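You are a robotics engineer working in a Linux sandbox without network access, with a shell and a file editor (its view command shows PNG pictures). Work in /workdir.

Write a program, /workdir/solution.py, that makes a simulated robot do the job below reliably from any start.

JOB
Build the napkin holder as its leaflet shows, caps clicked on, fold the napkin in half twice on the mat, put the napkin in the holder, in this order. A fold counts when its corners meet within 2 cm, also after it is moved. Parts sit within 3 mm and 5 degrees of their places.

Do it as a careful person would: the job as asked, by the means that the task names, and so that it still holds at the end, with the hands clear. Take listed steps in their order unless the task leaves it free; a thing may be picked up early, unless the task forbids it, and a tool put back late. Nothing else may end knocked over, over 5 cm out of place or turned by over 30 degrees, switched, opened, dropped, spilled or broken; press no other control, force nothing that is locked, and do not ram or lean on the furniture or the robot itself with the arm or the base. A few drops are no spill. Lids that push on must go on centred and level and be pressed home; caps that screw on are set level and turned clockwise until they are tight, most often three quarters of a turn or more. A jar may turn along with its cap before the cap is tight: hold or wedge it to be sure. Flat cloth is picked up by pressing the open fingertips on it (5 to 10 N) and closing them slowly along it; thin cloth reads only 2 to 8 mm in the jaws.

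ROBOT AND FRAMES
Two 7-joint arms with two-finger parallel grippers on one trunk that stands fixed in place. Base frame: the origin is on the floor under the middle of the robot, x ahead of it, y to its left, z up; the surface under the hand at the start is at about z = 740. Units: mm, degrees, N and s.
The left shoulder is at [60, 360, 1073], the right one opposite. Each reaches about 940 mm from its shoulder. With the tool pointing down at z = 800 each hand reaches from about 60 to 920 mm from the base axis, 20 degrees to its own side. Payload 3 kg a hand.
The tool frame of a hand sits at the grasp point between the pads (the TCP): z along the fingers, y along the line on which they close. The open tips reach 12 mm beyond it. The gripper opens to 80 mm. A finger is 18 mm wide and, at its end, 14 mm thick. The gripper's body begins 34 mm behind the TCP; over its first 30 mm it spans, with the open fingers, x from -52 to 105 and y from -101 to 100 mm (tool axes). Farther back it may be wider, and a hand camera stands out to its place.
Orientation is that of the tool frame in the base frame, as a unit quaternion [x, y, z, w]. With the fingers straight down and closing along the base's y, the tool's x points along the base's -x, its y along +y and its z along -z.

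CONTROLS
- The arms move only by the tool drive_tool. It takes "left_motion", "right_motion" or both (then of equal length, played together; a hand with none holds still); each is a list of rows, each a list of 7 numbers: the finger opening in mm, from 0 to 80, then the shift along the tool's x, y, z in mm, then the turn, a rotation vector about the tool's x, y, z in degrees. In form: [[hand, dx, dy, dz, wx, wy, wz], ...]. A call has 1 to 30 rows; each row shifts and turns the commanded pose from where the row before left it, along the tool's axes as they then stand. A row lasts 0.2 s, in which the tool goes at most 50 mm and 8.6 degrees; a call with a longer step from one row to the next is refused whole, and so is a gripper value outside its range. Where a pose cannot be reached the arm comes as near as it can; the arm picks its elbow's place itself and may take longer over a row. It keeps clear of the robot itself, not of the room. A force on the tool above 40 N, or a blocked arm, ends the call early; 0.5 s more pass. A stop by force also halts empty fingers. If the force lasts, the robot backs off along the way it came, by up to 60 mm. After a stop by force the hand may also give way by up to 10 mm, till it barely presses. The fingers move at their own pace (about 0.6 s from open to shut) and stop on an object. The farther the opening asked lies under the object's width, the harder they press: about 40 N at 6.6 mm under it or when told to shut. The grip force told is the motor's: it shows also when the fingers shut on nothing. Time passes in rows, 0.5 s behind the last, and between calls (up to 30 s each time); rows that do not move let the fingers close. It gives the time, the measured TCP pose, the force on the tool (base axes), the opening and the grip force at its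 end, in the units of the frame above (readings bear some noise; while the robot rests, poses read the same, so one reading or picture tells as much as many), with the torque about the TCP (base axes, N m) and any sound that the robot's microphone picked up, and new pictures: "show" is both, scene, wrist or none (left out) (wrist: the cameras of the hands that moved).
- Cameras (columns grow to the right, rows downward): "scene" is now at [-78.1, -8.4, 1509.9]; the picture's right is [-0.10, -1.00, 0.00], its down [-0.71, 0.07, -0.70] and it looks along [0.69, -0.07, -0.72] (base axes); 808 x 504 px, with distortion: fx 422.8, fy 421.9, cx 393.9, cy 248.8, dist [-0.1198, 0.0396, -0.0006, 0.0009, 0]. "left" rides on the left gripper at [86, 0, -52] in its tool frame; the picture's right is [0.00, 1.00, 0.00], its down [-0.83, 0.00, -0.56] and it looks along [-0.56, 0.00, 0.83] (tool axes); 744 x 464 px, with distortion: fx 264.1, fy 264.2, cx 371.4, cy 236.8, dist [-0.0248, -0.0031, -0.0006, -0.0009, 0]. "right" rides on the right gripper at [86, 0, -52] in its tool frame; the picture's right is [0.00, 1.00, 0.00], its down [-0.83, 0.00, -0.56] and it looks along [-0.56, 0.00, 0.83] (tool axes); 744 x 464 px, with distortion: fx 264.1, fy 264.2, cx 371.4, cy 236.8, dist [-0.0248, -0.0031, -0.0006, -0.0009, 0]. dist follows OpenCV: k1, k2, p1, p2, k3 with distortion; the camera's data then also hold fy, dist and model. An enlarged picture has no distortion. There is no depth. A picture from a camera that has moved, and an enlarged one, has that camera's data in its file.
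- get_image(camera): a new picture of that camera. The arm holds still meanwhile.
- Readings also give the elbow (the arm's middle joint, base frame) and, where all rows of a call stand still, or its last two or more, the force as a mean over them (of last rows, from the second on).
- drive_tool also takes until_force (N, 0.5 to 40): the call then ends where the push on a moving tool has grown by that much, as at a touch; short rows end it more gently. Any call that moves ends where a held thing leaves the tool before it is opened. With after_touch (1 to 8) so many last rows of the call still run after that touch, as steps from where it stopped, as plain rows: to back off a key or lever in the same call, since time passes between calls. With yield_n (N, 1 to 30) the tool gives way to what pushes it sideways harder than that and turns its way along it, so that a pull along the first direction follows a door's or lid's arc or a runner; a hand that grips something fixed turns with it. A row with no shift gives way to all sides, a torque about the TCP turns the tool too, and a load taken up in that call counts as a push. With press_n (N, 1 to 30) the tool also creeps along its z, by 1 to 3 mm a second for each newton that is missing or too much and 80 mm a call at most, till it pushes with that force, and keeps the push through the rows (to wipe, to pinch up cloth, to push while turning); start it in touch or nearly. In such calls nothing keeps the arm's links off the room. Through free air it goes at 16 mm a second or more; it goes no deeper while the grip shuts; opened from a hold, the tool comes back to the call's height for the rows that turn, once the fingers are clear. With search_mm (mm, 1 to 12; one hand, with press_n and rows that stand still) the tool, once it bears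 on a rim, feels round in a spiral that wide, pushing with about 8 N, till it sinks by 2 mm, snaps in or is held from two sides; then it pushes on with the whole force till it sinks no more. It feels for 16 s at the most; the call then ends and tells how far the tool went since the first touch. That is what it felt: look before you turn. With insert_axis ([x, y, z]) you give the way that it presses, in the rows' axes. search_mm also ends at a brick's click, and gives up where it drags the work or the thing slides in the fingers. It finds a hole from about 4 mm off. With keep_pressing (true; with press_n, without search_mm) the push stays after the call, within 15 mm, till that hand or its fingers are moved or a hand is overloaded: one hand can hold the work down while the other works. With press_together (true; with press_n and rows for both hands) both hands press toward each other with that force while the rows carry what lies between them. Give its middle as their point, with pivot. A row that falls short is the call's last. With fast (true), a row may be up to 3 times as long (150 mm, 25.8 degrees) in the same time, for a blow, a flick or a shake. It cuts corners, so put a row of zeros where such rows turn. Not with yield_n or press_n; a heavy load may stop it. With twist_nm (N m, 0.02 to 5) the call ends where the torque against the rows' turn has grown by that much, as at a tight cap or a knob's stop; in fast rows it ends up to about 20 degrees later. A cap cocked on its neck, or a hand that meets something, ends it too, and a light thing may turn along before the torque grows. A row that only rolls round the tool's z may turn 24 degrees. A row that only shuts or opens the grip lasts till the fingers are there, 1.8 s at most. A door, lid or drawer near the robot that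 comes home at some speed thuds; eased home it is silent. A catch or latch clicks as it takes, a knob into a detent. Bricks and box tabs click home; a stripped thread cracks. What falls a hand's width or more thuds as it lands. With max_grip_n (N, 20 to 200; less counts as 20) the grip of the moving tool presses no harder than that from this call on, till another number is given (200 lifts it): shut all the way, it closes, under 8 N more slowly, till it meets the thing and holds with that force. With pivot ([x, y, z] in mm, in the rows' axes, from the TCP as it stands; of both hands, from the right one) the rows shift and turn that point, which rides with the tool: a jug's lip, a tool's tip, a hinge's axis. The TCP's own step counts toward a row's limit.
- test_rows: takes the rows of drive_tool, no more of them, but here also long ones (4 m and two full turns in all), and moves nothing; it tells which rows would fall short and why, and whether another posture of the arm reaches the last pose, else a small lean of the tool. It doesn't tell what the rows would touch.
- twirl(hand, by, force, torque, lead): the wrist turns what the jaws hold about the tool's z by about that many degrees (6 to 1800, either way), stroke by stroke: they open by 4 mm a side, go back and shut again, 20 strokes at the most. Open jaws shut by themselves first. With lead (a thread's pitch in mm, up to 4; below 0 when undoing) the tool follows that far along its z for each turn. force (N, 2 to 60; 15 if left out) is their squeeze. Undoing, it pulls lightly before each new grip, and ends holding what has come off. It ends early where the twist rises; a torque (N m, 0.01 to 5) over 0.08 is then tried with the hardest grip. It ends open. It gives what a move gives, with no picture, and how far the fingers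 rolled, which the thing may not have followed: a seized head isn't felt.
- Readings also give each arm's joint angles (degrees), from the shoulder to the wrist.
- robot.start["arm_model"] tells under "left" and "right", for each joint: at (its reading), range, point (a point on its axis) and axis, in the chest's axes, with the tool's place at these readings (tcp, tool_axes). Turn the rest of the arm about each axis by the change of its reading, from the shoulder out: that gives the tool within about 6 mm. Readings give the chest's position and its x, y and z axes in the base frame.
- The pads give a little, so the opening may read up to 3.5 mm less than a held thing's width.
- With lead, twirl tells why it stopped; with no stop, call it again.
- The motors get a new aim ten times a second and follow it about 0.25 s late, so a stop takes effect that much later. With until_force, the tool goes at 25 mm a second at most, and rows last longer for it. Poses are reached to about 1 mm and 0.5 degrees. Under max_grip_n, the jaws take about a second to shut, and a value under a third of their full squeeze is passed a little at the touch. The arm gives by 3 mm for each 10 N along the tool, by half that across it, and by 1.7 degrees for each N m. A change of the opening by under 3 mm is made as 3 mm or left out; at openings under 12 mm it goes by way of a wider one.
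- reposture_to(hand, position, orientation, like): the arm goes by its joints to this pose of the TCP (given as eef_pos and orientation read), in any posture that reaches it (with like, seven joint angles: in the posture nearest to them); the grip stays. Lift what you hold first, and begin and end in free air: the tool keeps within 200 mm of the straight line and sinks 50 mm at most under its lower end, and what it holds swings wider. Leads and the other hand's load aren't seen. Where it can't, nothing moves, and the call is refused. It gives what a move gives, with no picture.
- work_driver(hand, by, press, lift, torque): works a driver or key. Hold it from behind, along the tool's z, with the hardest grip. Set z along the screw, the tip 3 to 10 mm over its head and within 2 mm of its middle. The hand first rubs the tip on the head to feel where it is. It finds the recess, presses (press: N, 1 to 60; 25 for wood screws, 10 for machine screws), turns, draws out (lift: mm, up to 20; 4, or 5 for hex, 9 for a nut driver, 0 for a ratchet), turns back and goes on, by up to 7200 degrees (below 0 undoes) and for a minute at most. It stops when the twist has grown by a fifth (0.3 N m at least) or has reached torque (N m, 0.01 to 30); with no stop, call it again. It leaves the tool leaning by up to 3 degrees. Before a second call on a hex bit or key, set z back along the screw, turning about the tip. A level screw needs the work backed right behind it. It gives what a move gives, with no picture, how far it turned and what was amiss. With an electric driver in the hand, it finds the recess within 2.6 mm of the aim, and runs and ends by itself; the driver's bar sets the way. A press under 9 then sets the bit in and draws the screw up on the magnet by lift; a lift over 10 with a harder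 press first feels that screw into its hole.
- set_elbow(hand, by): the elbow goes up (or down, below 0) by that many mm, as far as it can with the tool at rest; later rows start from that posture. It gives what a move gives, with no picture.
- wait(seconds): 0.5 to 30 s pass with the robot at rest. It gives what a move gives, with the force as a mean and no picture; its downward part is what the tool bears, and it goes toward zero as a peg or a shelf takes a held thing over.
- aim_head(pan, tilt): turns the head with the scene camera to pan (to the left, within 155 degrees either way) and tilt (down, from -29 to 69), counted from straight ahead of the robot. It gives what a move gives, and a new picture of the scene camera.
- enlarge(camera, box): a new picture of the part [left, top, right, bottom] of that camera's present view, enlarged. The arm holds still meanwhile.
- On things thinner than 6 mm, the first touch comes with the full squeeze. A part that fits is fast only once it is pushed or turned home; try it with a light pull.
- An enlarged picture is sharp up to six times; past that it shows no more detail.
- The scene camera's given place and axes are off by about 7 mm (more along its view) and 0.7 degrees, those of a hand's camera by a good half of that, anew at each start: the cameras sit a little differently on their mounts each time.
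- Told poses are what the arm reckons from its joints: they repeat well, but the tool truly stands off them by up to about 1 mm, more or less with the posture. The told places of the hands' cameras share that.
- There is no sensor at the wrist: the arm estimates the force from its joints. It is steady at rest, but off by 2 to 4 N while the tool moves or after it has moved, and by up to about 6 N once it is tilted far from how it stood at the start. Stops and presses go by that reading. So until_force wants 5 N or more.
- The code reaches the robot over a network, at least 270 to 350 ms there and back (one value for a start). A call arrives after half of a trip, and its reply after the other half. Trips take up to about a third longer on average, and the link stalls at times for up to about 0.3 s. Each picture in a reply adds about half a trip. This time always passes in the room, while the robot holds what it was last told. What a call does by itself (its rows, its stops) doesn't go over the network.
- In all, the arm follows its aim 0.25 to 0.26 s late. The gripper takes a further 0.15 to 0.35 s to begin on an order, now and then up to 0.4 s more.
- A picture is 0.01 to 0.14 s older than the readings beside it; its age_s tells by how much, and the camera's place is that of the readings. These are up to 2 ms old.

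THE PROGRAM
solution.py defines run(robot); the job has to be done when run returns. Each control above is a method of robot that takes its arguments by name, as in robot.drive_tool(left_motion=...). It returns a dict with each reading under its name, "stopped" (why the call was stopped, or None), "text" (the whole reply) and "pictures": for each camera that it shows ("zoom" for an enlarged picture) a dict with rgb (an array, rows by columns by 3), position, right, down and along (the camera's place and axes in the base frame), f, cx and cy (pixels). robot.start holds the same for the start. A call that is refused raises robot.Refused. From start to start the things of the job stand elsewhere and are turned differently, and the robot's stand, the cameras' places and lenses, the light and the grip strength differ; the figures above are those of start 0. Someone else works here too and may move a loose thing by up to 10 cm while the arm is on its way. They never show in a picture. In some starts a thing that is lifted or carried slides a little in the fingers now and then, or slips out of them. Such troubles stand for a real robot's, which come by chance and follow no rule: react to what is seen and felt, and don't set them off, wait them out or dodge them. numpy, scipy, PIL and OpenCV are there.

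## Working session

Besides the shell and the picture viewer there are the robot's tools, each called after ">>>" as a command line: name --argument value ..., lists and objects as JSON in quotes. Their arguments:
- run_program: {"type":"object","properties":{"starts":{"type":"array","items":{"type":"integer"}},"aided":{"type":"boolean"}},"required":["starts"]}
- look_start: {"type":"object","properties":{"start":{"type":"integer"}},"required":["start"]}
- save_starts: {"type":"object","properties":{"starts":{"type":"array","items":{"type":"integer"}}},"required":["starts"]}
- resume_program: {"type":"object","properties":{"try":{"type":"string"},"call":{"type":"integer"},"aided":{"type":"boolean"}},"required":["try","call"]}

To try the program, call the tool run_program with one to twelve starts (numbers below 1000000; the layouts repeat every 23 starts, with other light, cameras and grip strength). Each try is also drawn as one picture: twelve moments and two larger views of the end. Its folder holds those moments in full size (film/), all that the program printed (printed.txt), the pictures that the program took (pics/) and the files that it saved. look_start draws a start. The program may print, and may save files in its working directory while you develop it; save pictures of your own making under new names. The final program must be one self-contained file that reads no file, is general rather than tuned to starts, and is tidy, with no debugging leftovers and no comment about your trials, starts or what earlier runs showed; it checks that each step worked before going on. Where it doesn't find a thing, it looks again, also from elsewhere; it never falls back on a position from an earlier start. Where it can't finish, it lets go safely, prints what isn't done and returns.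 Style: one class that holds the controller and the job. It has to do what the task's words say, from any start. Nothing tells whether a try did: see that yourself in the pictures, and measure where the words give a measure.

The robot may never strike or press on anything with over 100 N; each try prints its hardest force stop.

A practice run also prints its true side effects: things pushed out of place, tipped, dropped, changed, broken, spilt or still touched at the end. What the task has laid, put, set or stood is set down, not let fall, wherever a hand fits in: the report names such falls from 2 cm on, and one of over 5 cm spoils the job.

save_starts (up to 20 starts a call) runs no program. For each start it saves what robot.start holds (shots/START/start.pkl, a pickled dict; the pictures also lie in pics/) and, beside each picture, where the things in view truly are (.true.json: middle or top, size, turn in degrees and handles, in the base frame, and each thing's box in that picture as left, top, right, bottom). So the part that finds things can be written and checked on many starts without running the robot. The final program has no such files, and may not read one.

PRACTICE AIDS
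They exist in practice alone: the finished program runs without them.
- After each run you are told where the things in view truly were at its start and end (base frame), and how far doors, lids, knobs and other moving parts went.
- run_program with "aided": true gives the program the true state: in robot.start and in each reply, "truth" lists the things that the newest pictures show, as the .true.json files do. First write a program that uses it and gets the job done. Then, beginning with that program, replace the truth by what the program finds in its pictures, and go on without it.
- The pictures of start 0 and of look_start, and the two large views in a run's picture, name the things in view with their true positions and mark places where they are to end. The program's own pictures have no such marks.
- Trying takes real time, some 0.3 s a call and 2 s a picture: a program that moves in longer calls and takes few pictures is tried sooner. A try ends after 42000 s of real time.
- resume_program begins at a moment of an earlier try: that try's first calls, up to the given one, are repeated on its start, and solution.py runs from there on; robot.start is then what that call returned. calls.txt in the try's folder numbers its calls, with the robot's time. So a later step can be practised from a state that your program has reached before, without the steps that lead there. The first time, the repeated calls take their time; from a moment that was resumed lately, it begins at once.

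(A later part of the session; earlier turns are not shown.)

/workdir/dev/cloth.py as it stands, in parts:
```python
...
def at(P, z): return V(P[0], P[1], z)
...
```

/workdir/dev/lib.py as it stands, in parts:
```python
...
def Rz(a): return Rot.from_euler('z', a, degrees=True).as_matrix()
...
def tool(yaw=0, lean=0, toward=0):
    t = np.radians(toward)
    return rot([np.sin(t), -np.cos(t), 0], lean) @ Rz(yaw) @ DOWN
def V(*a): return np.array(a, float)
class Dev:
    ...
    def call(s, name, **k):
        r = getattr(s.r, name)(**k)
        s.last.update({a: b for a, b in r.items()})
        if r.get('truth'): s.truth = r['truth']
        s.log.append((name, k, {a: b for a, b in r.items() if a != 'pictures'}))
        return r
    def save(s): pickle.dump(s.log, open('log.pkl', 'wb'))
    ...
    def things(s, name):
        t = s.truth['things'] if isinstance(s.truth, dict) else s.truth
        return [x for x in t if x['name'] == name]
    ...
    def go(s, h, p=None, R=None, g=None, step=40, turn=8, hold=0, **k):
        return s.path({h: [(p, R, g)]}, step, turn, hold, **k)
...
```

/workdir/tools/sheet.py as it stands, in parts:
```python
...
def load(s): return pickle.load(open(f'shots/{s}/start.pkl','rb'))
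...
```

```bash
cd /workdir && cat dev/lib.py && cat dev/cloth.py && cat dev/e11.py && cat tools/cam.py && cat tools/grid.py && cat mk.sh
```

```text
import numpy as np, cv2, pickle, time
from scipy.spatial.transform import Rotation as Rot
np.set_printoptions(precision=1, suppress=True, linewidth=200)
DOWN = np.diag([-1., 1., -1.])
def Rz(a): return Rot.from_euler('z', a, degrees=True).as_matrix()
def rot(axis, a):
    axis = np.asarray(axis, float)
    return Rot.from_rotvec(axis / np.linalg.norm(axis) * np.radians(a)).as_matrix()
def tool(yaw=0, lean=0, toward=0):
    t = np.radians(toward)
    return rot([np.sin(t), -np.cos(t), 0], lean) @ Rz(yaw) @ DOWN
def V(*a): return np.array(a, float)
class Dev:
    def __init__(s, robot):
        s.r = robot; s.last = dict(robot.start); s.log = []
        s.grip = {h: min(80., s.last[h + '_width']) if s.last[h+'_finger_force']<5 else 0. for h in ('left', 'right')}
        s.truth = robot.start.get('truth'); s.t0 = time.time(); s.verbose = False
    def call(s, name, **k):
        r = getattr(s.r, name)(**k)
        s.last.update({a: b for a, b in r.items()})
        if r.get('truth'): s.truth = r['truth']
        s.log.append((name, k, {a: b for a, b in r.items() if a != 'pictures'}))
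        return r
    def save(s): pickle.dump(s.log, open('log.pkl', 'wb'))
    def pose(s, h): return np.array(s.last[h + '_eef_pos']), Rot.from_quat(s.last[h + '_orientation']).as_matrix()
    def things(s, name):
        t = s.truth['things'] if isinstance(s.truth, dict) else s.truth
        return [x for x in t if x['name'] == name]
    def rows(s, h, poses):
        p, R = s.pose(h); out = []
        for q, Q, g in poses:
            out.append([float(g)] + list(map(float, R.T @ (q - p))) + list(map(float, Rot.from_matrix(R.T @ Q).as_rotvec(degrees=True))))
            p, R = q, Q
        return out
    def interp(s, a, b, n):
        w = Rot.from_matrix(a[1].T @ b[1]).as_rotvec()
        return [(a[0] + (b[0] - a[0]) * k / n, a[1] @ Rot.from_rotvec(w * k / n).as_matrix(), b[2]) for k in range(1, n + 1)]
    def steps(s, a, b, step, turn):
        return max(1, int(np.ceil(max(np.linalg.norm(b[0] - a[0]) / step, np.degrees(Rot.from_matrix(a[1].T @ b[1]).magnitude()) / turn))))
    def go(s, h, p=None, R=None, g=None, step=40, turn=8, hold=0, **k):
        return s.path({h: [(p, R, g)]}, step, turn, hold, **k)
    def path(s, ways, step=40, turn=8, hold=0, **k):
        cur = {h: s.pose(h) + (s.grip[h],) for h in ways}; seq = {h: [] for h in ways}
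        for i in range(len(next(iter(ways.values())))):
            nxt = {h: tuple(c if w is None else w for c, w in zip(cur[h], ways[h][i])) for h in ways}
            n = max(s.steps(cur[h], nxt[h], step, turn) for h in ways)
            for h in ways: seq[h] += s.interp(cur[h], nxt[h], n)
            cur = nxt
        for h in ways: seq[h] += [cur[h]] * hold; s.grip[h] = cur[h][2]
        N = len(seq[h]); show = k.pop('show', None)
        for i in range(0, N, 30):
            kk = dict(k)
            if show and i + 30 >= N: kk['show'] = show
            r = s.call('drive_tool', **{h + '_motion': s.rows(h, seq[h][i:i + 30]) for h in ways}, **kk)
            if r['stopped']: break
        for h in ways:
            p, R = s.pose(h)
            if r['stopped'] or np.linalg.norm(p - cur[h][0]) > 5 or s.verbose: print('#%d t=%.1f (%.0f) %s at' % (len(s.log), r['time'], time.time() - s.t0, h), p, 'err', p - cur[h][0], 'deg %.2f' % np.degrees(Rot.from_matrix(R.T @ cur[h][1]).magnitude()), 'F', r[h + '_contact_force'], 'w', r[h + '_width'], r[h + '_finger_force'], 'stop', r['stopped'], r.get('sound', ''))
        return r
    def project(s, pic, P):
        d = np.atleast_2d(P) - pic['position']
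        x, y, z = d @ pic['right'], d @ pic['down'], d @ pic['along']
        return np.c_[pic['f'] * x / z + pic['cx'], pic['f'] * y / z + pic['cy']]
    def zoom(s, cam, pic, P, half):
        u = s.project(pic, P)[0]; H, W = pic['rgb'].shape[:2]
        hw, hh = half, half * H / W
        cx, cy = np.clip(u[0], hw, W - hw), np.clip(u[1], hh, H - hh)
        return s.call('enlarge', camera=cam, box=[int(cx - hw), int(cy - hh), int(cx + hw), int(cy + hh)])['pictures']['zoom']
def nap(d, tag=''):
    t = d.things('napkin')
    if not t: print(tag, 'no napkin'); return None
    t = t[0]; C = np.array(t['own_corners'])
    D = [np.linalg.norm(C[i] - C[j]) for i, j in ((0, 1), (1, 2), (2, 3), (3, 0), (0, 2), (1, 3))]
    print(tag, 'NAP own', C.astype(int).tolist(), 'out', np.array(t['corners'])[:, :2].astype(int).tolist(), 'top', t['top_z'], 'open', t['lies_open'], 'D', np.round(D).astype(int))
    return C
def at(P, z): return V(P[0], P[1], z)
def unit(v): return v / np.linalg.norm(v)
def ang(v): return np.degrees(np.arctan2(v[1], v[0]))
def dirv(a): return V(np.cos(np.radians(a)), np.sin(np.radians(a)), 0)
def pinch(d, spots, g0=50, f=7, n=12, show=None, **kk):
    G = g0 if isinstance(g0, dict) else {h: g0 for h in spots}
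    d.path({h: [(at(P, 800), R, G[h])] for h, (P, R) in spots.items()})
    d.path({h: [(at(P, 770), R, G[h]), (at(P, 756), R, G[h])] for h, (P, R) in spots.items()}, step=20)
    rows = lambda g0: [[g0, 0, 0, 0, 0, 0, 0]] * 6 + [[g0 * (1 - k / n), 0, 0, 0, 0, 0, 0] for k in range(1, n + 1)] + [[0] * 7] * 2
    k = {'show': show} if show else {}
    r = d.call('drive_tool', **{h + '_motion': rows(G[h]) for h in spots}, press_n=f, **k, **kk)
    for h in spots:
        d.grip[h] = 0
        print('PINCH #%d t=%.1f (%.0f)' % (len(d.log), r['time'], time.time() - d.t0), h, r[h + '_eef_pos'], 'off', np.array(r[h + '_eef_pos'])[:2] - spots[h][0][:2], 'F', r[h + '_contact_force'], 'w', r[h + '_width'], r[h + '_finger_force'], r['stopped'])
BOTH = ('left', 'right')
def pair(c, phi, half, z, tilt=0, flipl=False, flipr=False):
    v = dirv(phi)
    return {'left': (at(c + half * v, z), tool(phi - 180 + 180 * flipl, tilt, phi + 180)), 'right': (at(c - half * v, z), tool(phi + 180 * flipr, tilt, phi))}
def carry(d, poses, g=None, **k):
    r = d.path({h: [(p[h][0], p[h][1], g) for p in poses] for h in BOTH}, **k)
    if 'show' in k: nap(d, '#%d w %s %s' % (len(d.log), r['left_width'], r['right_width']))
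    for l in r['text'].split('\n'):
        if 'reach' in l or 'clear' in l: print('   ', l)
    return r
def joints(d): print('J', d.last['left_joint angles'], d.last['right_joint angles'])
def jaws(d):
    for h in BOTH: d.call('enlarge', camera=h, box=[200, 200, 544, 420])
def camR(pic): return np.c_[pic['right'], pic['down'], pic['along']]
def run(robot):
    d = Dev(robot); h = 'right'
    T0 = np.array(robot.start['arm_model'][h]['tool_axes']).T
    M = T0.T @ camR(robot.start['pictures'][h]); print(np.round(M * 1000, 1))
    H = d.things('holder')[0]; c = V(*H['centre']); yaw = (H['yaw'] + 45) % 90 - 45
    pan = [t for t in robot.start['truth'] if t['name'] == 'lettered panel']
    d.go('left', V(400, 600, 1050), tool(0))
    for a in (0, 90, 180):
        r = d.go(h, V(*c[:2], 930) + Rz(yaw + a) @ V(-20, 0, 0), tool(yaw + a), 80, show='wrist')
        for sx, sy in ((1, 1), (1, -1), (-1, -1), (-1, 1)):
            d.zoom(h, r['pictures'][h], c + Rz(yaw) @ V(111 * sx, 111 * sy, 10), 90)
    d.go(h, None, tool(yaw + 90))
    P = V(*pan[0]['centre']); py = pan[0]['yaw']
    d.go(h, V(*P[:2], 900) + Rz(py) @ V(-20, 0, 0), tool(py), 80, show='wrist')
    d.go(h, V(*P[:2], 820), tool(py), 20, show='wrist')
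    goal, G = V(*P[:2], 810), tool(py)
    def report(tag):
        pic = d.call('get_image', camera=h)['pictures'][h]; R = camR(pic) @ M.T
        e = d.pose(h)[0] - goal; w = Rot.from_matrix(R @ G.T).as_rotvec(degrees=True)
        print(tag, np.round(e, 2), ['%.2f' % x for x in w], 'cam', pic['position'] - goal); return e, w, R
    d.go(h, goal, G)
    for k in range(6):
        e, w, R = report('it%d' % k)
        d.call('drive_tool', right_motion=[[20] + list(R.T @ -e) + list(R.T @ -w)])
    report('end'); d.call('wait', seconds=2); report('waited')
    d.call('drive_tool', right_motion=[[20] + [0] * 6] * 2); report('zero')
    for k in range(4):
        d.call('drive_tool', right_motion=[[20, 0, 0, 3, 0, 0, 0]]); goal = goal - V(0, 0, 3); report('down')
    d.go(h, V(*P[:2], 776), G, step=10, show='wrist')
    r = d.go(h, g=0, hold=2, show='wrist'); print(r['text'][r['text'].index('right_eef'):][:300])
    r = d.go(h, V(*P[:2], 850), G, step=20, show='both'); print(r['right_width'], r['right_finger_force'], [t for t in d.truth if 'lettered' in t['name']])
    d.call('enlarge', camera=h, box=[130, 0, 614, 300]); d.call('enlarge', camera=h, box=[250, 270, 494, 420])
    S = c + Rz(yaw) @ V(111, 0, 0)
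    d.go(h, V(*S[:2], 870) + Rz(yaw + 90) @ V(-40, 0, 0), tool(yaw + 90), show='both')
    d.go(h, V(*S[:2], 826), tool(yaw + 90), show='both'); print([t for t in d.truth if 'lettered' in t['name']], S)
    r = d.call('drive_tool', right_motion=[[0] * 7] * 10, press_n=8, search_mm=4, show='both'); print(r['text'][r['text'].index('right_eef'):])
    print(d.truth[:5])
    d.save()
import json, numpy as np, cv2
from PIL import Image
np.set_printoptions(precision=2, suppress=True, linewidth=200)
def loadpic(base):
    j=json.load(open(base+'.json'))
    p={k:(np.array(v) if isinstance(v,list) else v) for k,v in j.items()}
    p['rgb']=np.array(Image.open(base+'.png').convert('RGB'))
    return p
def back(p,uv,z):
    uv=np.atleast_2d(np.array(uv,float))
    K=np.array([[p['f'],0,p['cx']],[0,p.get('fy',p['f']),p['cy']],[0,0,1]])
    n=cv2.undistortPoints(uv[:,None],K,np.array(p.get('dist',np.zeros(5)),float))[:,0]
    d=n[:,:1]*p['right']+n[:,1:]*p['down']+p['along']
    return p['position']+d*((z-p['position'][2])/d[:,2:])
import sys, numpy as np
from PIL import Image, ImageDraw
# usage: grid.py out cols scale files...
out,cols,scale=sys.argv[1],int(sys.argv[2]),float(sys.argv[3])
fs=sys.argv[4:]
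ims=[Image.open(f).convert('RGB') for f in fs]
w=int(max(i.width for i in ims)*scale); h=int(max(i.height for i in ims)*scale)
rows=(len(ims)+cols-1)//cols
S=Image.new('RGB',(w*cols,h*rows))
for k,(i,f) in enumerate(zip(ims,fs)):
    i=i.resize((int(i.width*scale),int(i.height*scale)),Image.LANCZOS)
    d=ImageDraw.Draw(i); t='/'.join(f.split('/')[-3::2]) if f.count('/')>=2 else f
    d.rectangle([0,0,6*len(t)+4,12],fill=(0,0,0)); d.text((2,0),t,fill=(255,255,0))
    S.paste(i,((k%cols)*w,(k//cols)*h))
S.save(out)
#!/bin/bash
cat "$@" > /workdir/solution.py
```

```bash
cd /workdir && ls runs/014_start11/pics | grep png | tr '\n' ' '; cat runs/014_start11/calls.txt | cut -c1-150 | head -70; cat runs/014_start11/pics/$(ls runs/014_start11/pics | grep json | grep -v true | sed -n 5p)
```

```text
000_left.png 000_right.png 000_scene.png 002_right.png 003_zoom.png 005_zoom.png 006_zoom.png 007_zoom.png 008_right.png 010_zoom.png 011_zoom.png 012_zoom.png 013_zoom.png 014_right.png 016_zoom.png 017_zoom.png 018_zoom.png 019_zoom.png 022_right.png 023_right.png 026_right.png 028_right.png 030_right.png 033_right.png 035_right.png 037_right.png 039_right.png 042_right.png 044_right.png 047_right.png 049_right.png 051_right.png 054_right.png 055_right.png 056_right.png 057_right.png 057_scene.png 058_zoom.png 059_zoom.png 060_right.png 060_scene.png 061_right.png 061_scene.png 062_right.png 062_scene.png 1 2.9 s drive_tool
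2 5.0 s drive_tool
3 5.5 s enlarge
4 6.1 s enlarge
5 6.6 s enlarge
6 7.2 s enlarge
7 10.6 s drive_tool
8 11.2 s enlarge
9 11.7 s enlarge
10 12.3 s enlarge
11 12.9 s enlarge
12 16.3 s drive_tool
13 16.9 s enlarge
14 17.4 s enlarge
15 18.0 s enlarge
16 18.5 s enlarge
17 22.0 s drive_tool
18 25.7 s drive_tool
19 27.3 s drive_tool
20 28.7 s drive_tool
21 29.1 s get_image
22 30.3 s drive_tool
23 30.7 s get_image
24 31.9 s drive_tool
25 32.3 s get_image
26 33.5 s drive_tool
27 33.9 s get_image
28 35.1 s drive_tool
29 35.5 s get_image
30 36.8 s drive_tool
31 37.1 s get_image
32 38.4 s drive_tool
33 38.7 s get_image
34 41.8 s wait
35 42.2 s get_image
36 43.6 s drive_tool
37 44.0 s get_image
38 45.2 s drive_tool
39 45.6 s get_image
40 46.8 s drive_tool
41 47.2 s get_image
42 48.4 s drive_tool
43 48.8 s get_image
44 50.0 s drive_tool
45 50.4 s get_image
46 52.1 s drive_tool
47 54.1 s drive_tool
48 56.0 s drive_tool
49 56.7 s enlarge
50 57.2 s enlarge
51 60.9 s drive_tool
52 62.5 s drive_tool
53 68.5 s drive_tool
{"position": [486.5, -109.1, 981.0], "right": [-0.2781, 0.9605, 0.0012], "down": [0.7935, 0.229, 0.5639], "along": [0.5414, 0.1577, -0.8259], "f": 1053.8, "cx": -34.5, "cy": -12.8, "age_s": 0.106}
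```

View /workdir/start0/pics/000_scene.png

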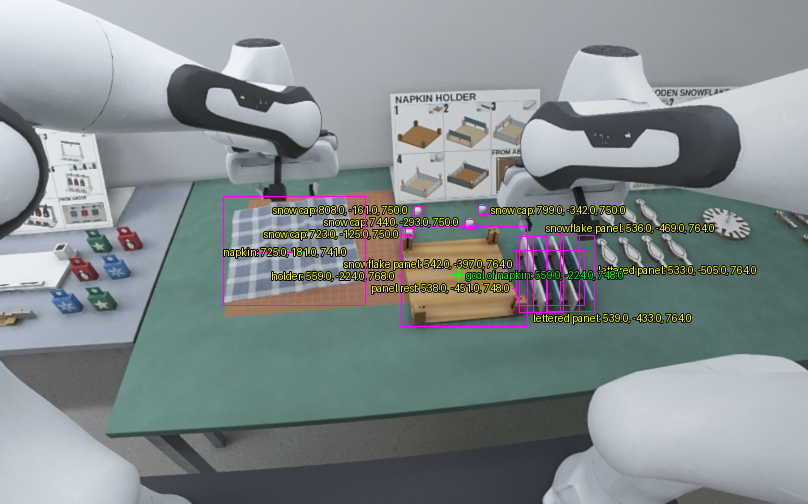

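```bash
cd /workdir && P=runs/014_start11/pics; python3 tools/grid.py v/a.png 2 1.0 $P/002_right.png $P/003_zoom.png $P/005_zoom.png $P/006_zoom.png $P/007_zoom.png $P/008_right.png; python3 tools/grid.py v/b.png 2 1.0 $P/022_right.png $P/023_right.png $P/055_right.png $P/057_right.png $P/058_zoom.png $P/059_zoom.png $P/060_right.png $P/061_right.png
```

```text
(no output)
```

View /workdir/v/a.png

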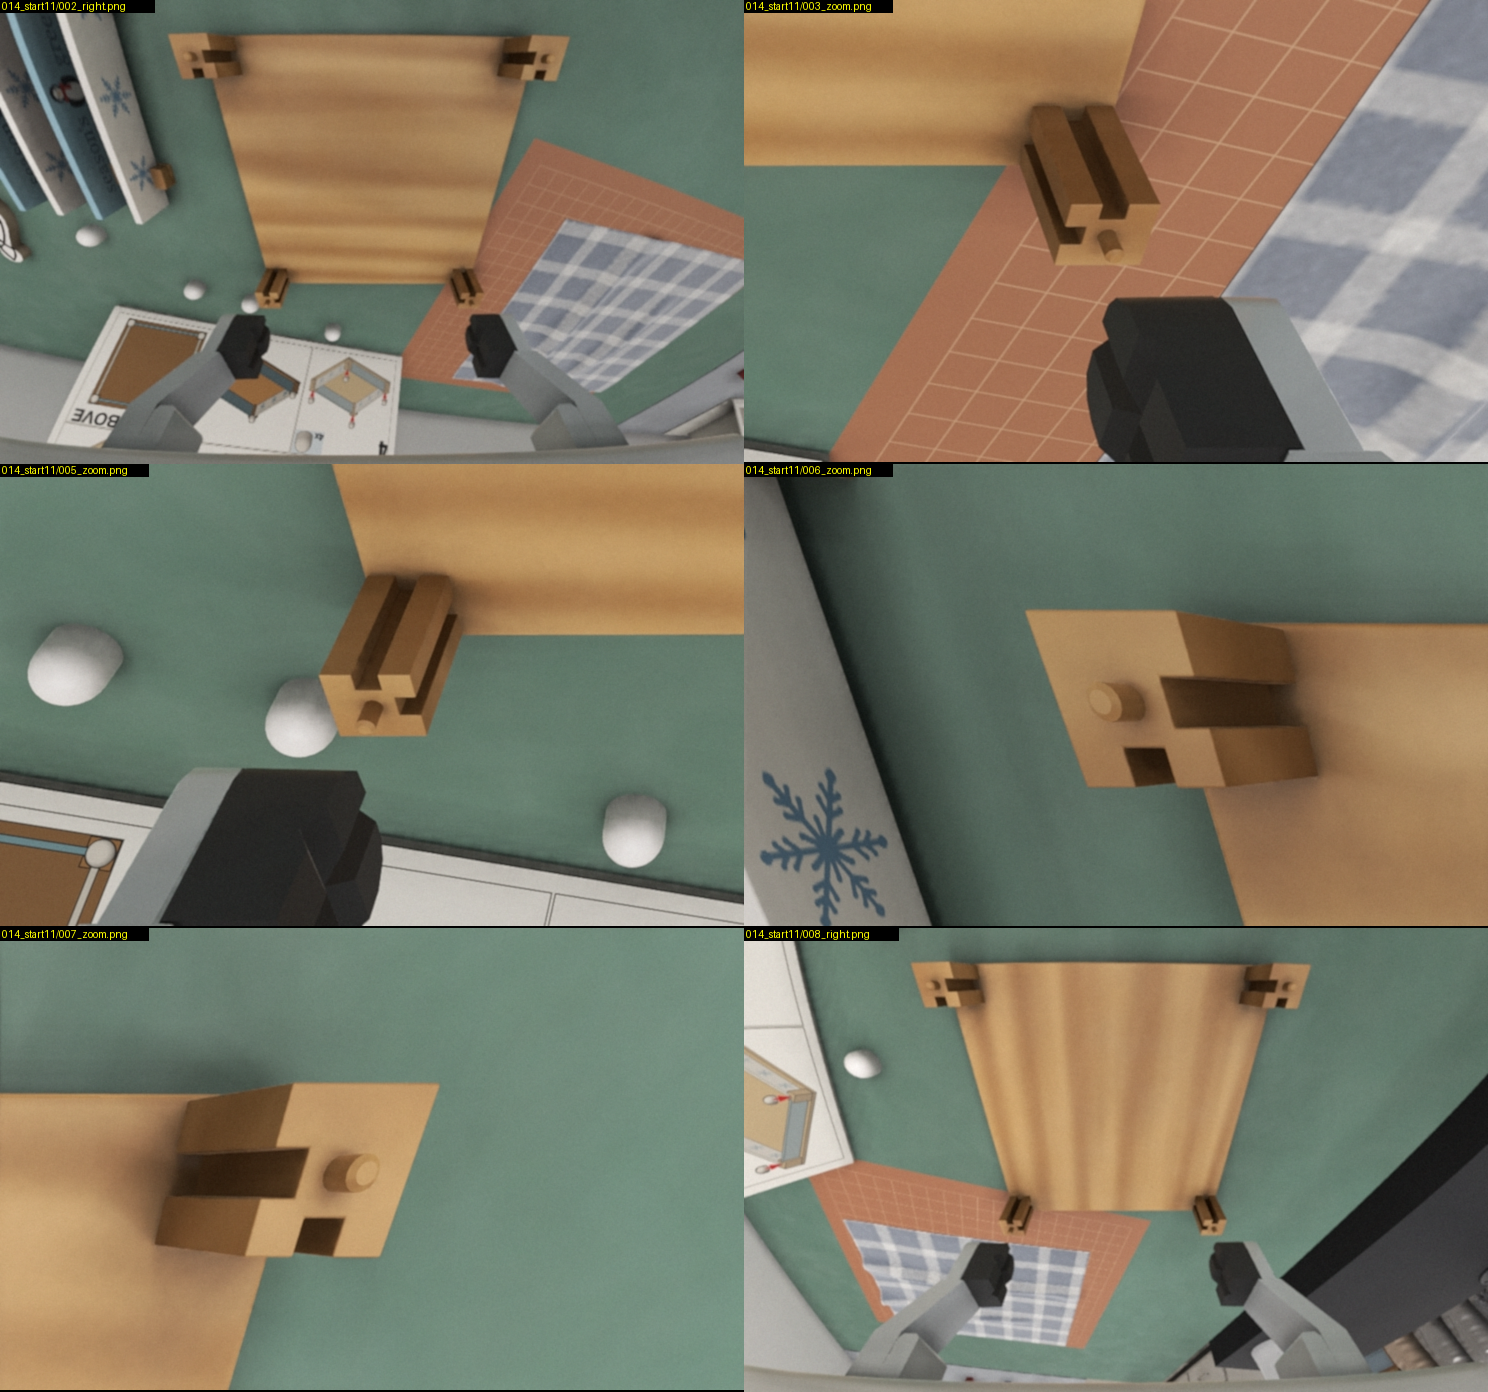

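View /workdir/v/b.png

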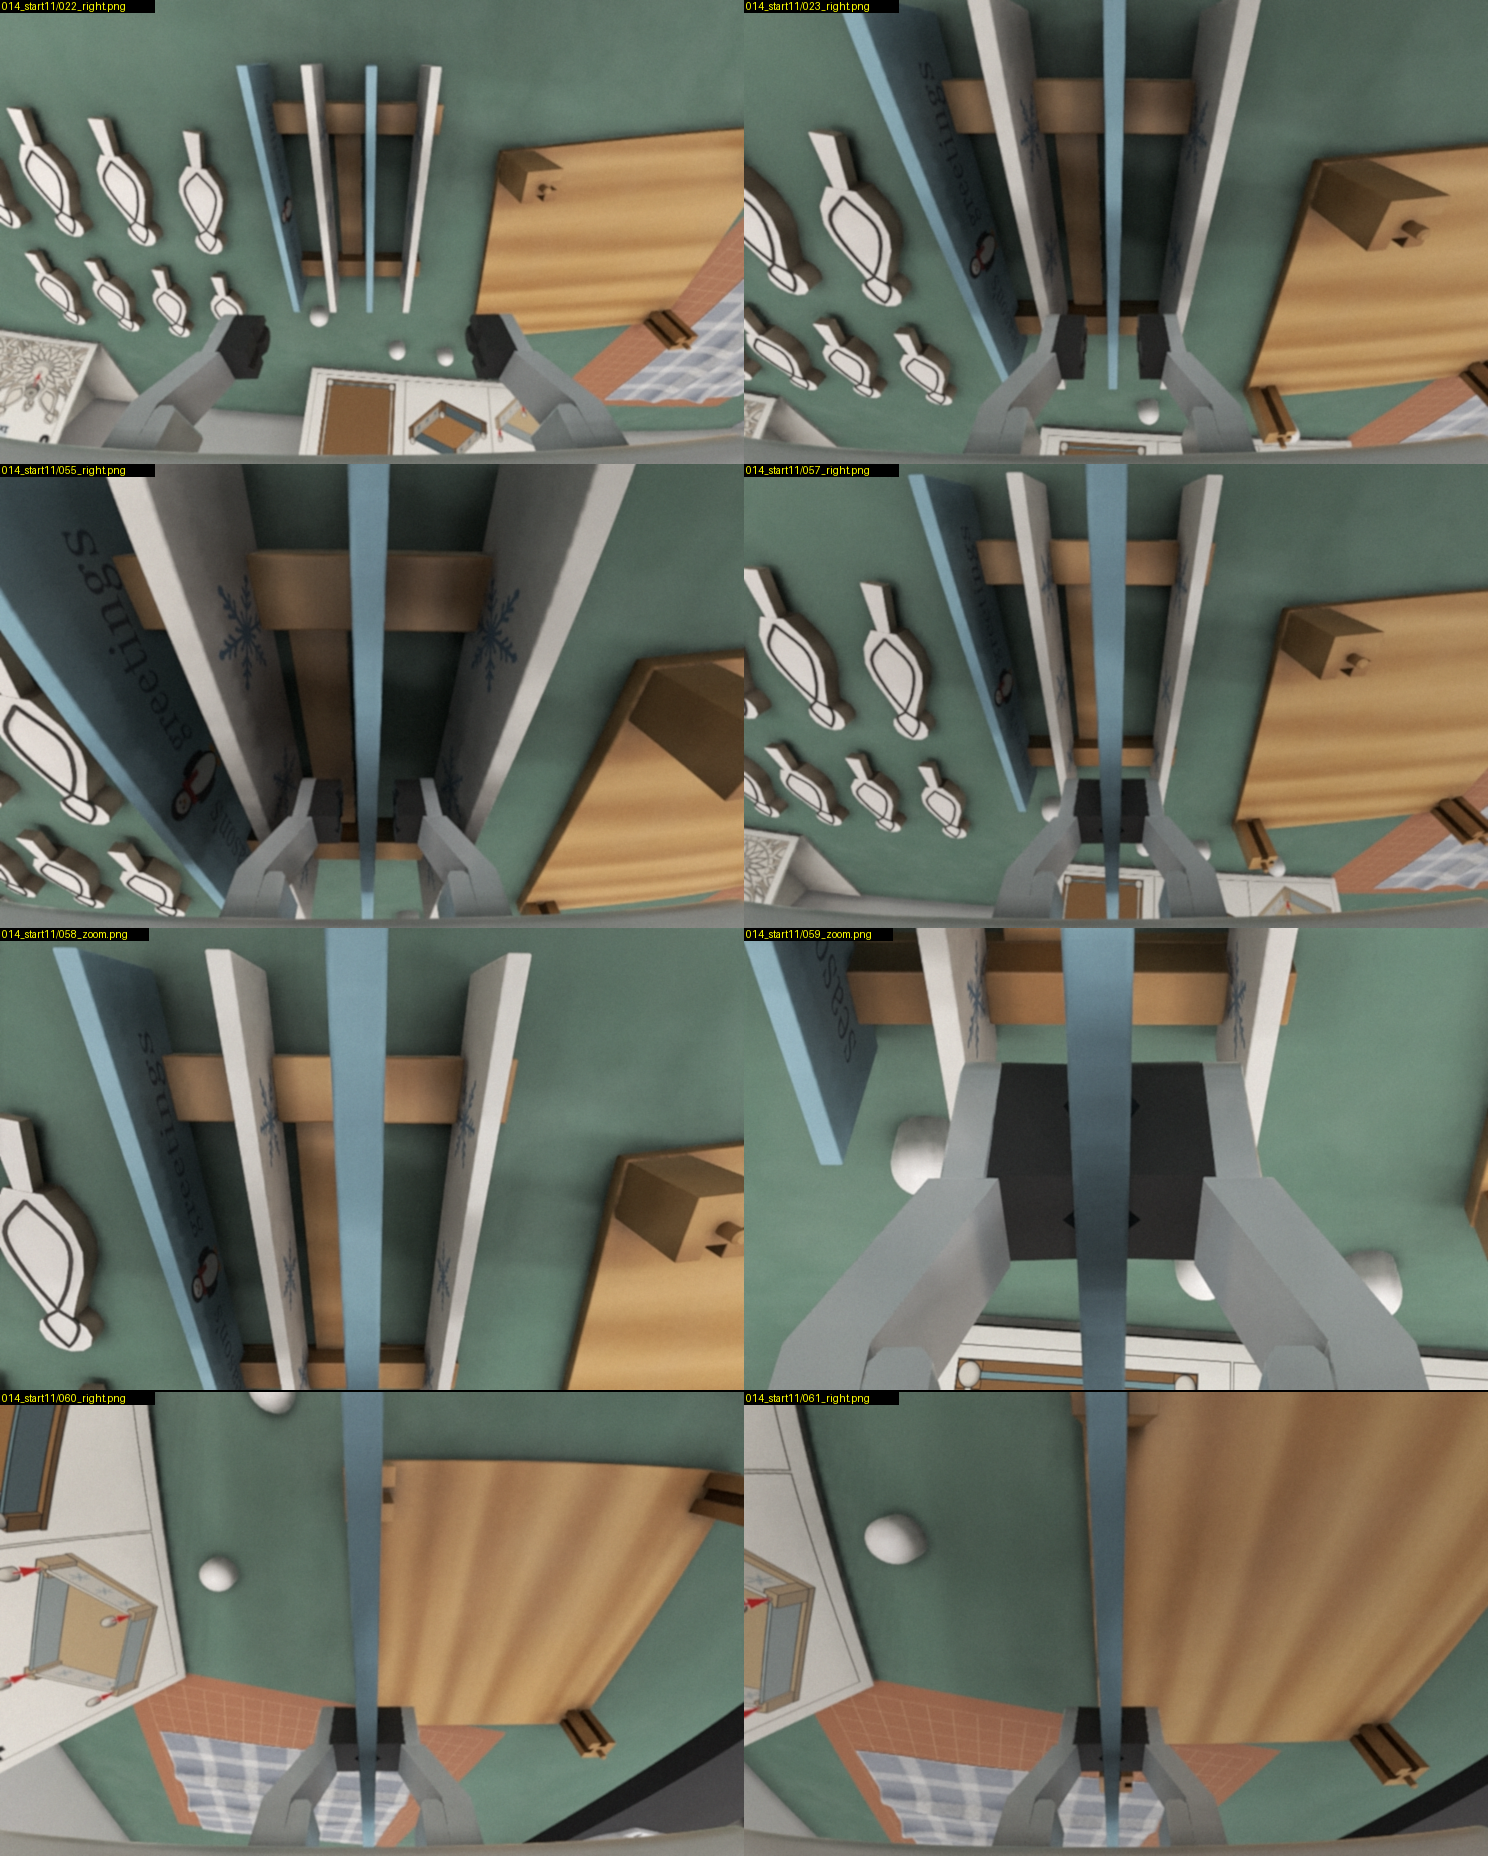

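```bash
cd /workdir && cat > tools/lay.py <<'E'
import json, glob, numpy as np
def truth(s):
    T={}
    for f in sorted(glob.glob(f'shots/{s}/pics/*.true.json')):
        j=json.load(open(f))
        j=j['things'] if isinstance(j,dict) else j
        for t in j: T[(t['name'],tuple(t.get('centre',t.get('top',[0]))))]=t
    return list(T.values())
if __name__=='__main__':
  for s in range(23):
    T=truth(s)
    H=[t for t in T if t['name']=='holder'][0]; c=np.array(H['centre'][:2]); a=np.radians((H['yaw']+45)%90-45)
    R=np.array([[np.cos(a),-np.sin(a)],[np.sin(a),np.cos(a)]])
    d=lambda p:'%3d/%3d'%(np.hypot(p[0]-60,p[1]-360),np.hypot(p[0]-60,p[1]+360))
    print(s,'H',c,H['yaw'],'posts FL,FR,NL,NR',[d(c+R@np.array(q)*111) for q in ((1,1),(1,-1),(-1,1),(-1,-1))],'far,left',[d(c+R@np.array(q)*111) for q in ((1,0),(0,1))])
    print('     caps',[(t['centre'][:2],d(t['centre'])) for t in T if t['name']=='snow cap'])
E
python3 tools/lay.py; python3 - <<'E'
import pickle
s=pickle.load(open('/workdir/shots/0/start.pkl','rb'))
print(s.keys()); print(s['arm_model'])
print({k:(v if k!='rgb' else v.shape) for k,v in s['pictures']['right'].items()})
E
```

```text
0 H [ 559. -224.] -90.0 posts FL,FR,NL,NR ['771/658', '924/610', '611/459', '795/388'] far,left ['844/624', '687/556']
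     caps [([799.0, -342.0], '1019/739'), ([808.0, -161.0], '911/774'), ([744.0, -293.0], '945/687'), ([723.0, -125.0], '821/703')]
1 H [623.   6.] -85.0 posts FL,FR,NL,NR ['703/822', '820/732', '509/643', '662/523'] far,left ['756/771', '604/730']
     caps [([791.0, -140.0], '885/763'), ([801.0, 12.0], '818/829'), ([788.0, -35.0], '828/797'), ([792.0, -245.0], '949/740')]
2 H [ 652. -169.] -93.0 posts FL,FR,NL,NR ['825/768', '950/700', '638/576', '792/483'] far,left ['883/726', '729/669']
     caps [([818.0, -60.0], '866/815'), ([816.0, -185.0], '931/775'), ([755.0, -360.0], '1000/695'), ([797.0, -477.0], '1115/746')]
3 H [586.  24.] -92.0 posts FL,FR,NL,NR ['680/807', '777/687', '473/651', '604/495'] far,left ['721/741', '575/725']
     caps [([816.0, 124.0], '791/897'), ([769.0, 57.0], '771/822'), ([773.0, -55.0], '824/775'), ([790.0, -114.0], '870/770')]
4 H [528. -69.] -97.0 posts FL,FR,NL,NR ['678/707', '790/588', '480/556', '628/395'] far,left ['728/641', '577/626']
     caps [([792.0, 12.0], '810/821'), ([771.0, -329.0], '990/711'), ([730.0, 7.0], '757/763'), ([717.0, -163.0], '839/685')]
5 H [647. -97.] -84.0 posts FL,FR,NL,NR ['763/786', '900/727', '586/589', '757/508'] far,left ['827/749', '671/685']
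     caps [([814.0, -24.0], '846/825'), ([816.0, 42.0], '820/856'), ([813.0, -125.0], '895/788'), ([798.0, -356.0], '1028/738')]
6 H [620. -95.] -79.0 posts FL,FR,NL,NR ['724/758', '878/712', '565/556', '751/491'] far,left ['797/727', '640/655']
     caps [([802.0, 19.0], '816/833'), ([805.0, -55.0], '852/805'), ([803.0, -266.0], '971/748'), ([802.0, -130.0], '889/776')]
7 H [559. -68.] -177.0 posts FL,FR,NL,NR ['679/729', '814/643', '500/551', '672/431'] far,left ['741/678', '586/636']
     caps [([795.0, -30.0], '832/805'), ([732.0, -6.0], '765/759'), ([762.0, 37.0], '772/806'), ([811.0, 38.0], '817/849')]
8 H [ 596. -195.] -90.0 posts FL,FR,NL,NR ['784/703', '928/649', '614/506', '790/428'] far,left ['852/667', '696/602']
     caps [([749.0, -299.0], '953/691'), ([773.0, -105.0], '851/757'), ([774.0, -236.0], '930/724'), ([799.0, -289.0], '983/742')]
9 H [611. -67.] -87.0 posts FL,FR,NL,NR ['725/773', '853/693', '540/589', '703/479'] far,left ['784/726', '630/678']
     caps [([804.0, -18.0], '834/818'), ([751.0, -238.0], '913/701'), ([758.0, -348.0], '994/698'), ([810.0, -212.0], '943/764')]
10 H [558. -74.] -87.0 posts FL,FR,NL,NR ['681/725', '817/640', '503/546', '676/427'] far,left ['744/675', '588/632']
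     caps [([742.0, 35.0], '755/788'), ([716.0, -7.0], '751/744'), ([741.0, -176.0], '866/705'), ([799.0, -136.0], '890/772')]
11 H [589. -80.] -74.0 posts FL,FR,NL,NR ['676/735', '842/696', '534/529', '733/474'] far,left ['756/707', '599/630']
     caps [([816.0, -70.0], '869/809'), ([781.0, -256.0], '948/728'), ([786.0, -186.0], '908/746'), ([726.0, -364.0], '983/666')]
12 H [ 615. -285.] 86.0 posts FL,FR,NL,NR ['864/696', '1007/659', '693/491', '866/437'] far,left ['932/669', '775/592']
     caps [([782.0, -181.0], '902/743'), ([780.0, -228.0], '929/732'), ([799.0, -310.0], '997/740'), ([798.0, -431.0], '1081/741')]
13 H [ 584. -102.] 94.0 posts FL,FR,NL,NR ['714/731', '855/660', '541/542', '717/443'] far,left ['780/688', '624/634']
     caps [([786.0, -246.0], '945/734'), ([756.0, -46.0], '805/763'), ([773.0, -318.0], '983/714'), ([794.0, -92.0], '862/781')]
14 H [559. -82.] -89.0 posts FL,FR,NL,NR ['691/722', '823/634', '509/546', '678/423'] far,left ['752/671', '597/631']
     caps [([728.0, -23.0], '770/748'), ([792.0, -44.0], '836/797'), ([817.0, -157.0], '916/783'), ([785.0, -285.0], '970/728')]
15 H [563.  23.] -88.0 posts FL,FR,NL,NR ['649/787', '760/676', '451/625', '600/478'] far,left ['698/725', '547/702']
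     caps [([749.0, 15.0], '770/784'), ([811.0, 28.0], '821/845'), ([764.0, -142.0], '864/736'), ([761.0, -87.0], '831/752')]
16 H [540. -82.] 171.0 posts FL,FR,NL,NR ['700/711', '807/591', '499/560', '640/398'] far,left ['747/644', '598/630']
     caps [([714.0, -80.0], '788/711'), ([758.0, -163.0], '872/725'), ([793.0, -223.0], '936/745'), ([794.0, -320.0], '1000/735')]
17 H [ 563. -137.] -103.0 posts FL,FR,NL,NR ['758/705', '860/593', '555/550', '688/395'] far,left ['803/642', '655/623']
     caps [([796.0, -26.0], '831/808'), ([748.0, -106.0], '830/733'), ([752.0, -238.0], '914/702'), ([717.0, -315.0], '941/658')]
18 H [ 610. -100.] -88.0 posts FL,FR,NL,NR ['742/756', '873/682', '560/569', '725/466'] far,left ['803/711', '648/660']
     caps [([768.0, -100.0], '844/754'), ([806.0, -149.0], '903/775'), ([722.0, -350.0], '970/662'), ([786.0, -252.0], '949/733')]
19 H [596. -92.] -87.0 posts FL,FR,NL,NR ['723/747', '858/672', '544/561', '713/456'] far,left ['785/702', '630/651']
     caps [([809.0, 44.0], '812/851'), ([781.0, -103.0], '856/765'), ([737.0, -302.0], '946/679'), ([791.0, -217.0], '931/744')]
20 H [583. -13.] -89.0 posts FL,FR,NL,NR ['683/781', '797/678', '487/613', '638/475'] far,left ['734/723', '583/693']
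     caps [([798.0, -160.0], '902/764'), ([748.0, 88.0], '739/821'), ([804.0, -2.0], '827/825'), ([756.0, -130.0], '851/733')]
21 H [543. -66.] 1.0 posts FL,FR,NL,NR ['669/718', '800/623', '487/547', '655/415'] far,left ['729/663', '575/628']
     caps [([708.0, -292.0], '919/651'), ([763.0, -139.0], '862/736'), ([693.0, -234.0], '868/645'), ([739.0, -215.0], '889/694')]
22 H [552.  15.] -90.0 posts FL,FR,NL,NR ['646/774', '756/658', '447/617', '594/463'] far,left ['694/710', '544/691']
     caps [([754.0, 8.0], '778/785'), ([736.0, -58.0], '794/740'), ([788.0, -140.0], '883/760'), ([807.0, -231.0], '952/758')]
dict_keys(['stopped', 'text', 'time', 'left_eef_pos', 'left_orientation', 'left_contact_force', 'left_moment', 'left_width', 'left_finger_force', 'left_joint angles', 'left_elbow', 'right_eef_pos', 'right_orientation', 'right_contact_force', 'right_moment', 'right_width', 'right_finger_force', 'right_joint angles', 'right_elbow', 'chest position', 'chest axes', 'head pan, tilt', 'pictures', 'arm_model'])
{'left': {'at': [18.29, 8.61, 5.23, 117.07, -0.95, 54.34, 24.07], 'range': [[-164.0, 164.0], [-99.0, 99.0], [-164.0, 164.0], [6.0, 174.0], [-164.0, 164.0], [-33.0, 179.0], [-209.0, 119.0]], 'point': [[60.0, 360.0, 0.0], [60.0, 360.0, 0.0], [104.9, 345.2, 312.4], [179.7, 312.5, 300.1], [509.2, 167.1, 143.4], [509.2, 167.1, 143.4], [589.6, 131.3, 36.5]], 'axis': [[0.0, 0.0, -1.0], [0.3139, 0.9495, 0.0], [-0.1421, 0.047, -0.9887], [0.3982, 0.9172, -0.0137], [-0.7423, 0.331, 0.5827], [0.4071, 0.9134, -0.0002], [-0.0002, 0.0003, 1.0]], 'slides': [False, False, False, False, False, False, False], 'tcp': [589.6, 131.2, -63.5], 'tool_axes': [[-1.0, -0.0007, -0.0002], [-0.0007, 1.0, -0.0003], [0.0002, -0.0003, -1.0]]}, 'right': {'at': [1.72, -34.11, 4.46, 155.13, 2.91, 58.93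, 3.94], 'range': [[-164.0, 164.0], [-99.0, 99.0], [-164.0, 164.0], [6.0, 174.0], [-164.0, 164.0], [-33.0, 179.0], [-209.0, 119.0]], 'point': [[60.0, -360.0, 0.0], [60.0, -360.0, 0.0], [-117.1, -365.3, 261.6], [-49.2, -356.9, 307.8], [321.0, -327.3, 180.2], [321.0, -327.3, 180.2], [408.8, -321.3, 73.1]], 'axis': [[0.0, 0.0, 1.0], [-0.03, 0.9996, 0.0], [-0.5605, -0.0168, 0.828], [-0.0943, 0.9946, -0.0436], [0.8545, 0.0584, -0.5161], [-0.0682, 0.9977, -0.0001], [-0.0001, -0.0001, -1.0]], 'slides': [False, False, False, False, False, False, False], 'tcp': [408.8, -321.4, -26.9], 'tool_axes': [[-1.0, 0.0004, 0.0001], [0.0004, 1.0, -0.0001], [-0.0001, -0.0001, -1.0]]}}
{'position': array([ 322.4, -320.9, 1097.4]), 'right': array([-1.e-04,  1.e+00,  3.e-04]), 'down': array([ 8.265e-01, -1.000e-04,  5.629e-01]), 'along': array([ 5.629e-01,  3.000e-04, -8.265e-01]), 'f': 264.1, 'cx': 371.4, 'cy': 236.8, 'fy': 264.2, 'dist': array([-0.0248, -0.0031, -0.0006, -0.0009,  0.    ]), 'model': 'radial', 'age_s': 0.081, 'rgb': (464, 744, 3)}
```

```bash
cd /workdir && cat > dev/e12.py <<'E'
def tail(r, h):
    return ' | '.join(l for l in r['text'].split('\n') if any(w in l for w in ('since', 'stop', 'sound', 'click', 'heard')) ) 
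def run(robot):
    d = Dev(robot); h = 'right'
    H = d.things('holder')[0]; c = V(*H['centre']); yaw = (H['yaw'] + 45) % 90 - 45
    caps = [V(*t['centre']) for t in d.things('snow cap')]; print(caps)
    d.go('left', V(400, 600, 1050), tool(0))
    tests = [((1, 1), 0, V(0, 0, 0), 25, None), ((1, -1), 0, V(1.5, 1.5, 0), 25, 4), ((-1, 1), 15, V(0, 0, 0), 25, 4), ((-1, -1), 0, V(-3, 1, 0), 12, 5)]
    caps.sort(key=lambda p: -p[0])
    for P, (s, tilt, off, f, search) in zip(caps, tests):
        R = tool(0, tilt, 0) if tilt == 0 else tool(180, tilt, 0)
        if tilt: d.go(h, at(P, 880), tool(90), 40)
        r = d.go(h, at(P, 880), R, 40, show='wrist')
        near = min(d.things('snow cap'), key=lambda t: np.linalg.norm(V(*t['centre']) - P)); P = V(*near['centre'])
        r = d.go(h, at(P, 790), R, 40, show='wrist')
        d.go(h, at(P, 757), R, 40, step=15, show='wrist')
        r = d.go(h, g=0, hold=2, show='wrist'); print('grip', r[h + '_eef_pos'], r[h + '_width'], r[h + '_finger_force'])
        r = d.go(h, at(P, 860), R, show='wrist'); print('lift', r[h + '_eef_pos'], r[h + '_width'], [t for t in d.things('snow cap') if t['centre'][2] > 830])
        d.call('enlarge', camera=h, box=[272, 280, 472, 405])
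        S = c + Rz(yaw) @ V(111 * s[0], 111 * s[1], 0) + off
        d.go(h, at(S, 860), R)
        r = d.go(h, at(S, 820), R, show='wrist'); print('hover', r[h + '_eef_pos'], S - off, [t for t in d.things('snow cap') if t['centre'][2] > 803], d.things('holder'))
        d.call('enlarge', camera=h, box=[252, 240, 492, 390])
        k = dict(search_mm=search) if search else {}
        if tilt: k['insert_axis'] = [float(x) for x in R.T @ V(0, 0, -1)]
        r = d.call('drive_tool', right_motion=[[0] * 7] * 15, press_n=f, show='wrist', **k)
        print('press', r['time'], r[h + '_eef_pos'], r[h + '_contact_force'], r[h + '_width'], tail(r, h), [k for k in r if 'sound' in k], [t for t in d.things('snow cap') if t['centre'][2] > 780])
        d.call('enlarge', camera=h, box=[252, 240, 492, 390])
        d.go(h, g=40, hold=1)
        r = d.go(h, at(S, 880), R, show='wrist'); print('after', [t for t in d.things('snow cap') if t['centre'][2] > 780], d.things('holder'))
        if tilt: d.go(h, None, tool(90))
    d.save()
E
./mk.sh dev/lib.py dev/cloth.py dev/e12.py
```

```text
(no output)
```

>>> run_program --starts '[21]' --aided true

```text
start 21: the program ran to its end; ended at 117 s after 55 calls; force stops 0; side effects: none; picture: runs/015_start21/film.png
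truly, at the start (base frame, mm): holder middle [543.0, -66.0, 768.0], turned 1.0 degrees; snowflake panel middle [558.0, -259.0, 764.0], turned 3.0 degrees; lettered panel middle [560.0, -295.0, 764.0], turned 3.0 degrees; snowflake panel middle [561.0, -331.0, 764.0], turned 3.0 degrees; lettered panel middle [563.0, -367.0, 764.0], turned 3.0 degrees; snow cap middle [708.0, -292.0, 750.0], turned -33.0 degrees; snow cap middle [763.0, -139.0, 750.0], turned 83.0 degrees; snow cap middle [693.0, -234.0, 750.0], turned -83.0 degrees; snow cap middle [739.0, -215.0, 750.0], turned 70.0 degrees; napkin middle [691.0, 334.0, 741.0], its own corners [[564.0, 533.0, 741.0], [490.0, 208.0, 741.0], [820.0, 140.0, 741.0], [889.0, 451.0, 741.0]], 98% lying open; mat top [710.0, 260.0, 740.0], turned 90.0 degrees; holder top [543.0, -66.0, 748.0], turned -179.0 degrees; panel rest middle [560.0, -313.0, 748.0], turned -87.0 degrees; long snowflake arm middle [585.0, -472.0, 746.0], turned -3.0 degrees; long snowflake arm middle [585.0, -538.0, 746.0], turned 1.0 degrees; long snowflake arm middle [735.0, -472.0, 746.0], turned 3.0 degrees
truly, at the end (base frame, mm): holder middle [542.0, -72.0, 768.0], turned -1.0 degrees; snowflake panel middle [558.0, -259.0, 764.0], turned 3.0 degrees; lettered panel middle [560.0, -295.0, 764.0], turned 3.0 degrees; snowflake panel middle [561.0, -331.0, 764.0], turned 3.0 degrees; lettered panel middle [563.0, -367.0, 764.0], turned 3.0 degrees; snow cap middle [434.0, 41.0, 798.0], turned -29.0 degrees; snow cap middle [654.0, 36.0, 798.0], turned 73.0 degrees; snow cap middle [429.0, -179.0, 798.0], turned -83.0 degrees; snow cap middle [643.0, -152.0, 758.0], turned -59.0 degrees; napkin middle [691.0, 334.0, 741.0], its own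 corners [[564.0, 533.0, 741.0], [490.0, 208.0, 741.0], [820.0, 140.0, 741.0], [889.0, 451.0, 741.0]], 98% lying open; mat top [710.0, 260.0, 740.0], turned 90.0 degrees; holder top [542.0, -72.0, 748.0], turned 179.0 degrees; panel rest middle [560.0, -313.0, 748.0], turned -87.0 degrees; star ornament pack middle [550.0, 760.0, 778.0], turned -90.0 degrees; long snowflake arm middle [585.0, -472.0, 746.0], turned -3.0 degrees; snowflake ornament pack middle [650.0, 760.0, 778.0], turned -84.0 degrees
'tilt': 0, 'foot_top_z': [788.0, 808.0]}]
after [{'name': 'snow cap', 'centre': [434.0, 41.0, 798.0], 'size': [22.0, 22.0, 20.0], 'yaw': -29.0, 'tilt': 0, 'foot_top_z': [788.0, 808.0]}, {'name': 'snow cap', 'centre': [654.0, 37.0, 798.0], 'size': [22.0, 22.0, 20.0], 'yaw': 73.0, 'tilt': 0, 'foot_top_z': [788.0, 808.0]}] [{'name': 'holder', 'centre': [542.0, -71.0, 768.0], 'size': [246.0, 246.0, 56.0], 'yaw': -1.0, 'tilt': 0, 'foot_top_z': [740.0, 796.0]}, {'name': 'holder', 'top': [542.0, -71.0, 748.0], 'size': [206.0, 206.0], 'yaw': 179.0}]
grip [692.8, -235.1, 756.9] 20.9 35.6
lift [692.3, -233.6, 859.4] 20.9 [{'name': 'snow cap', 'centre': [693.0, -234.0, 852.0], 'size': [22.0, 22.0, 20.0], 'yaw': -83.0, 'tilt': 0, 'foot_top_z': [842.0, 863.0]}]
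hover [431.5, -177.3, 820.0] [ 434.  -178.9  768. ] [{'name': 'snow cap', 'centre': [432.0, -177.0, 813.0], 'size': [22.0, 22.0, 20.0], 'yaw': -83.0, 'tilt': 0, 'foot_top_z': [803.0, 823.0]}] [{'name': 'holder', 'centre': [542.0, -71.0, 768.0], 'size': [246.0, 246.0, 56.0], 'yaw': -1.0, 'tilt': 0, 'foot_top_z': [740.0, 796.0]}, {'name': 'holder', 'top': [542.0, -71.0, 748.0], 'size': [206.0, 206.0], 'yaw': 179.0}]
press 112.9 [428.7, -178.9, 805.0] [-1.2, 0.2, 0.6] 20.9 the right tool went since the first touch: [-3.0, -1.7, -7.9] | heard: snap | stopped in row 15 (right hand): it sank and bears again, or is held from two sides; the commanded pose is now the measured one [] [{'name': 'snow cap', 'centre': [434.0, 41.0, 798.0], 'size': [22.0, 22.0, 20.0], 'yaw': -29.0, 'tilt': 0, 'foot_top_z': [788.0, 808.0]}, {'name': 'snow cap', 'centre': [654.0, 36.0, 798.0], 'size': [22.0, 22.0, 20.0], 'yaw': 73.0, 'tilt': 0, 'foot_top_z': [788.0, 808.0]}, {'name': 'snow cap', 'centre': [429.0, -179.0, 798.0], 'size': [22.0, 22.0, 20.0], 'yaw': -83.0, 'tilt': 0, 'foot_top_z': [788.0, 808.0]}]
after [{'name': 'snow cap', 'centre': [434.0, 41.0, 798.0], 'size': [22.0, 22.0, 20.0], 'yaw': -29.0, 'tilt': 0, 'foot_top_z': [788.0, 808.0]}, {'name': 'snow cap', 'centre': [654.0, 36.0, 798.0], 'size': [22.0, 22.0, 20.0], 'yaw': 73.0, 'tilt': 0, 'foot_top_z': [788.0, 808.0]}, {'name': 'snow cap', 'centre': [429.0, -179.0, 798.0], 'size': [22.0, 22.0, 20.0], 'yaw': -83.0, 'tilt': 0, 'foot_top_z': [788.0, 808.0]}] [{'name': 'holder', 'centre': [542.0, -72.0, 768.0], 'size': [246.0, 246.0, 56.0], 'yaw': -1.0, 'tilt': 0, 'foot_top_z': [740.0, 796.0]}, {'name': 'holder', 'top': [542.0, -72.0, 748.0], 'size': [206.0, 206.0], 'yaw': 179.0}]
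```

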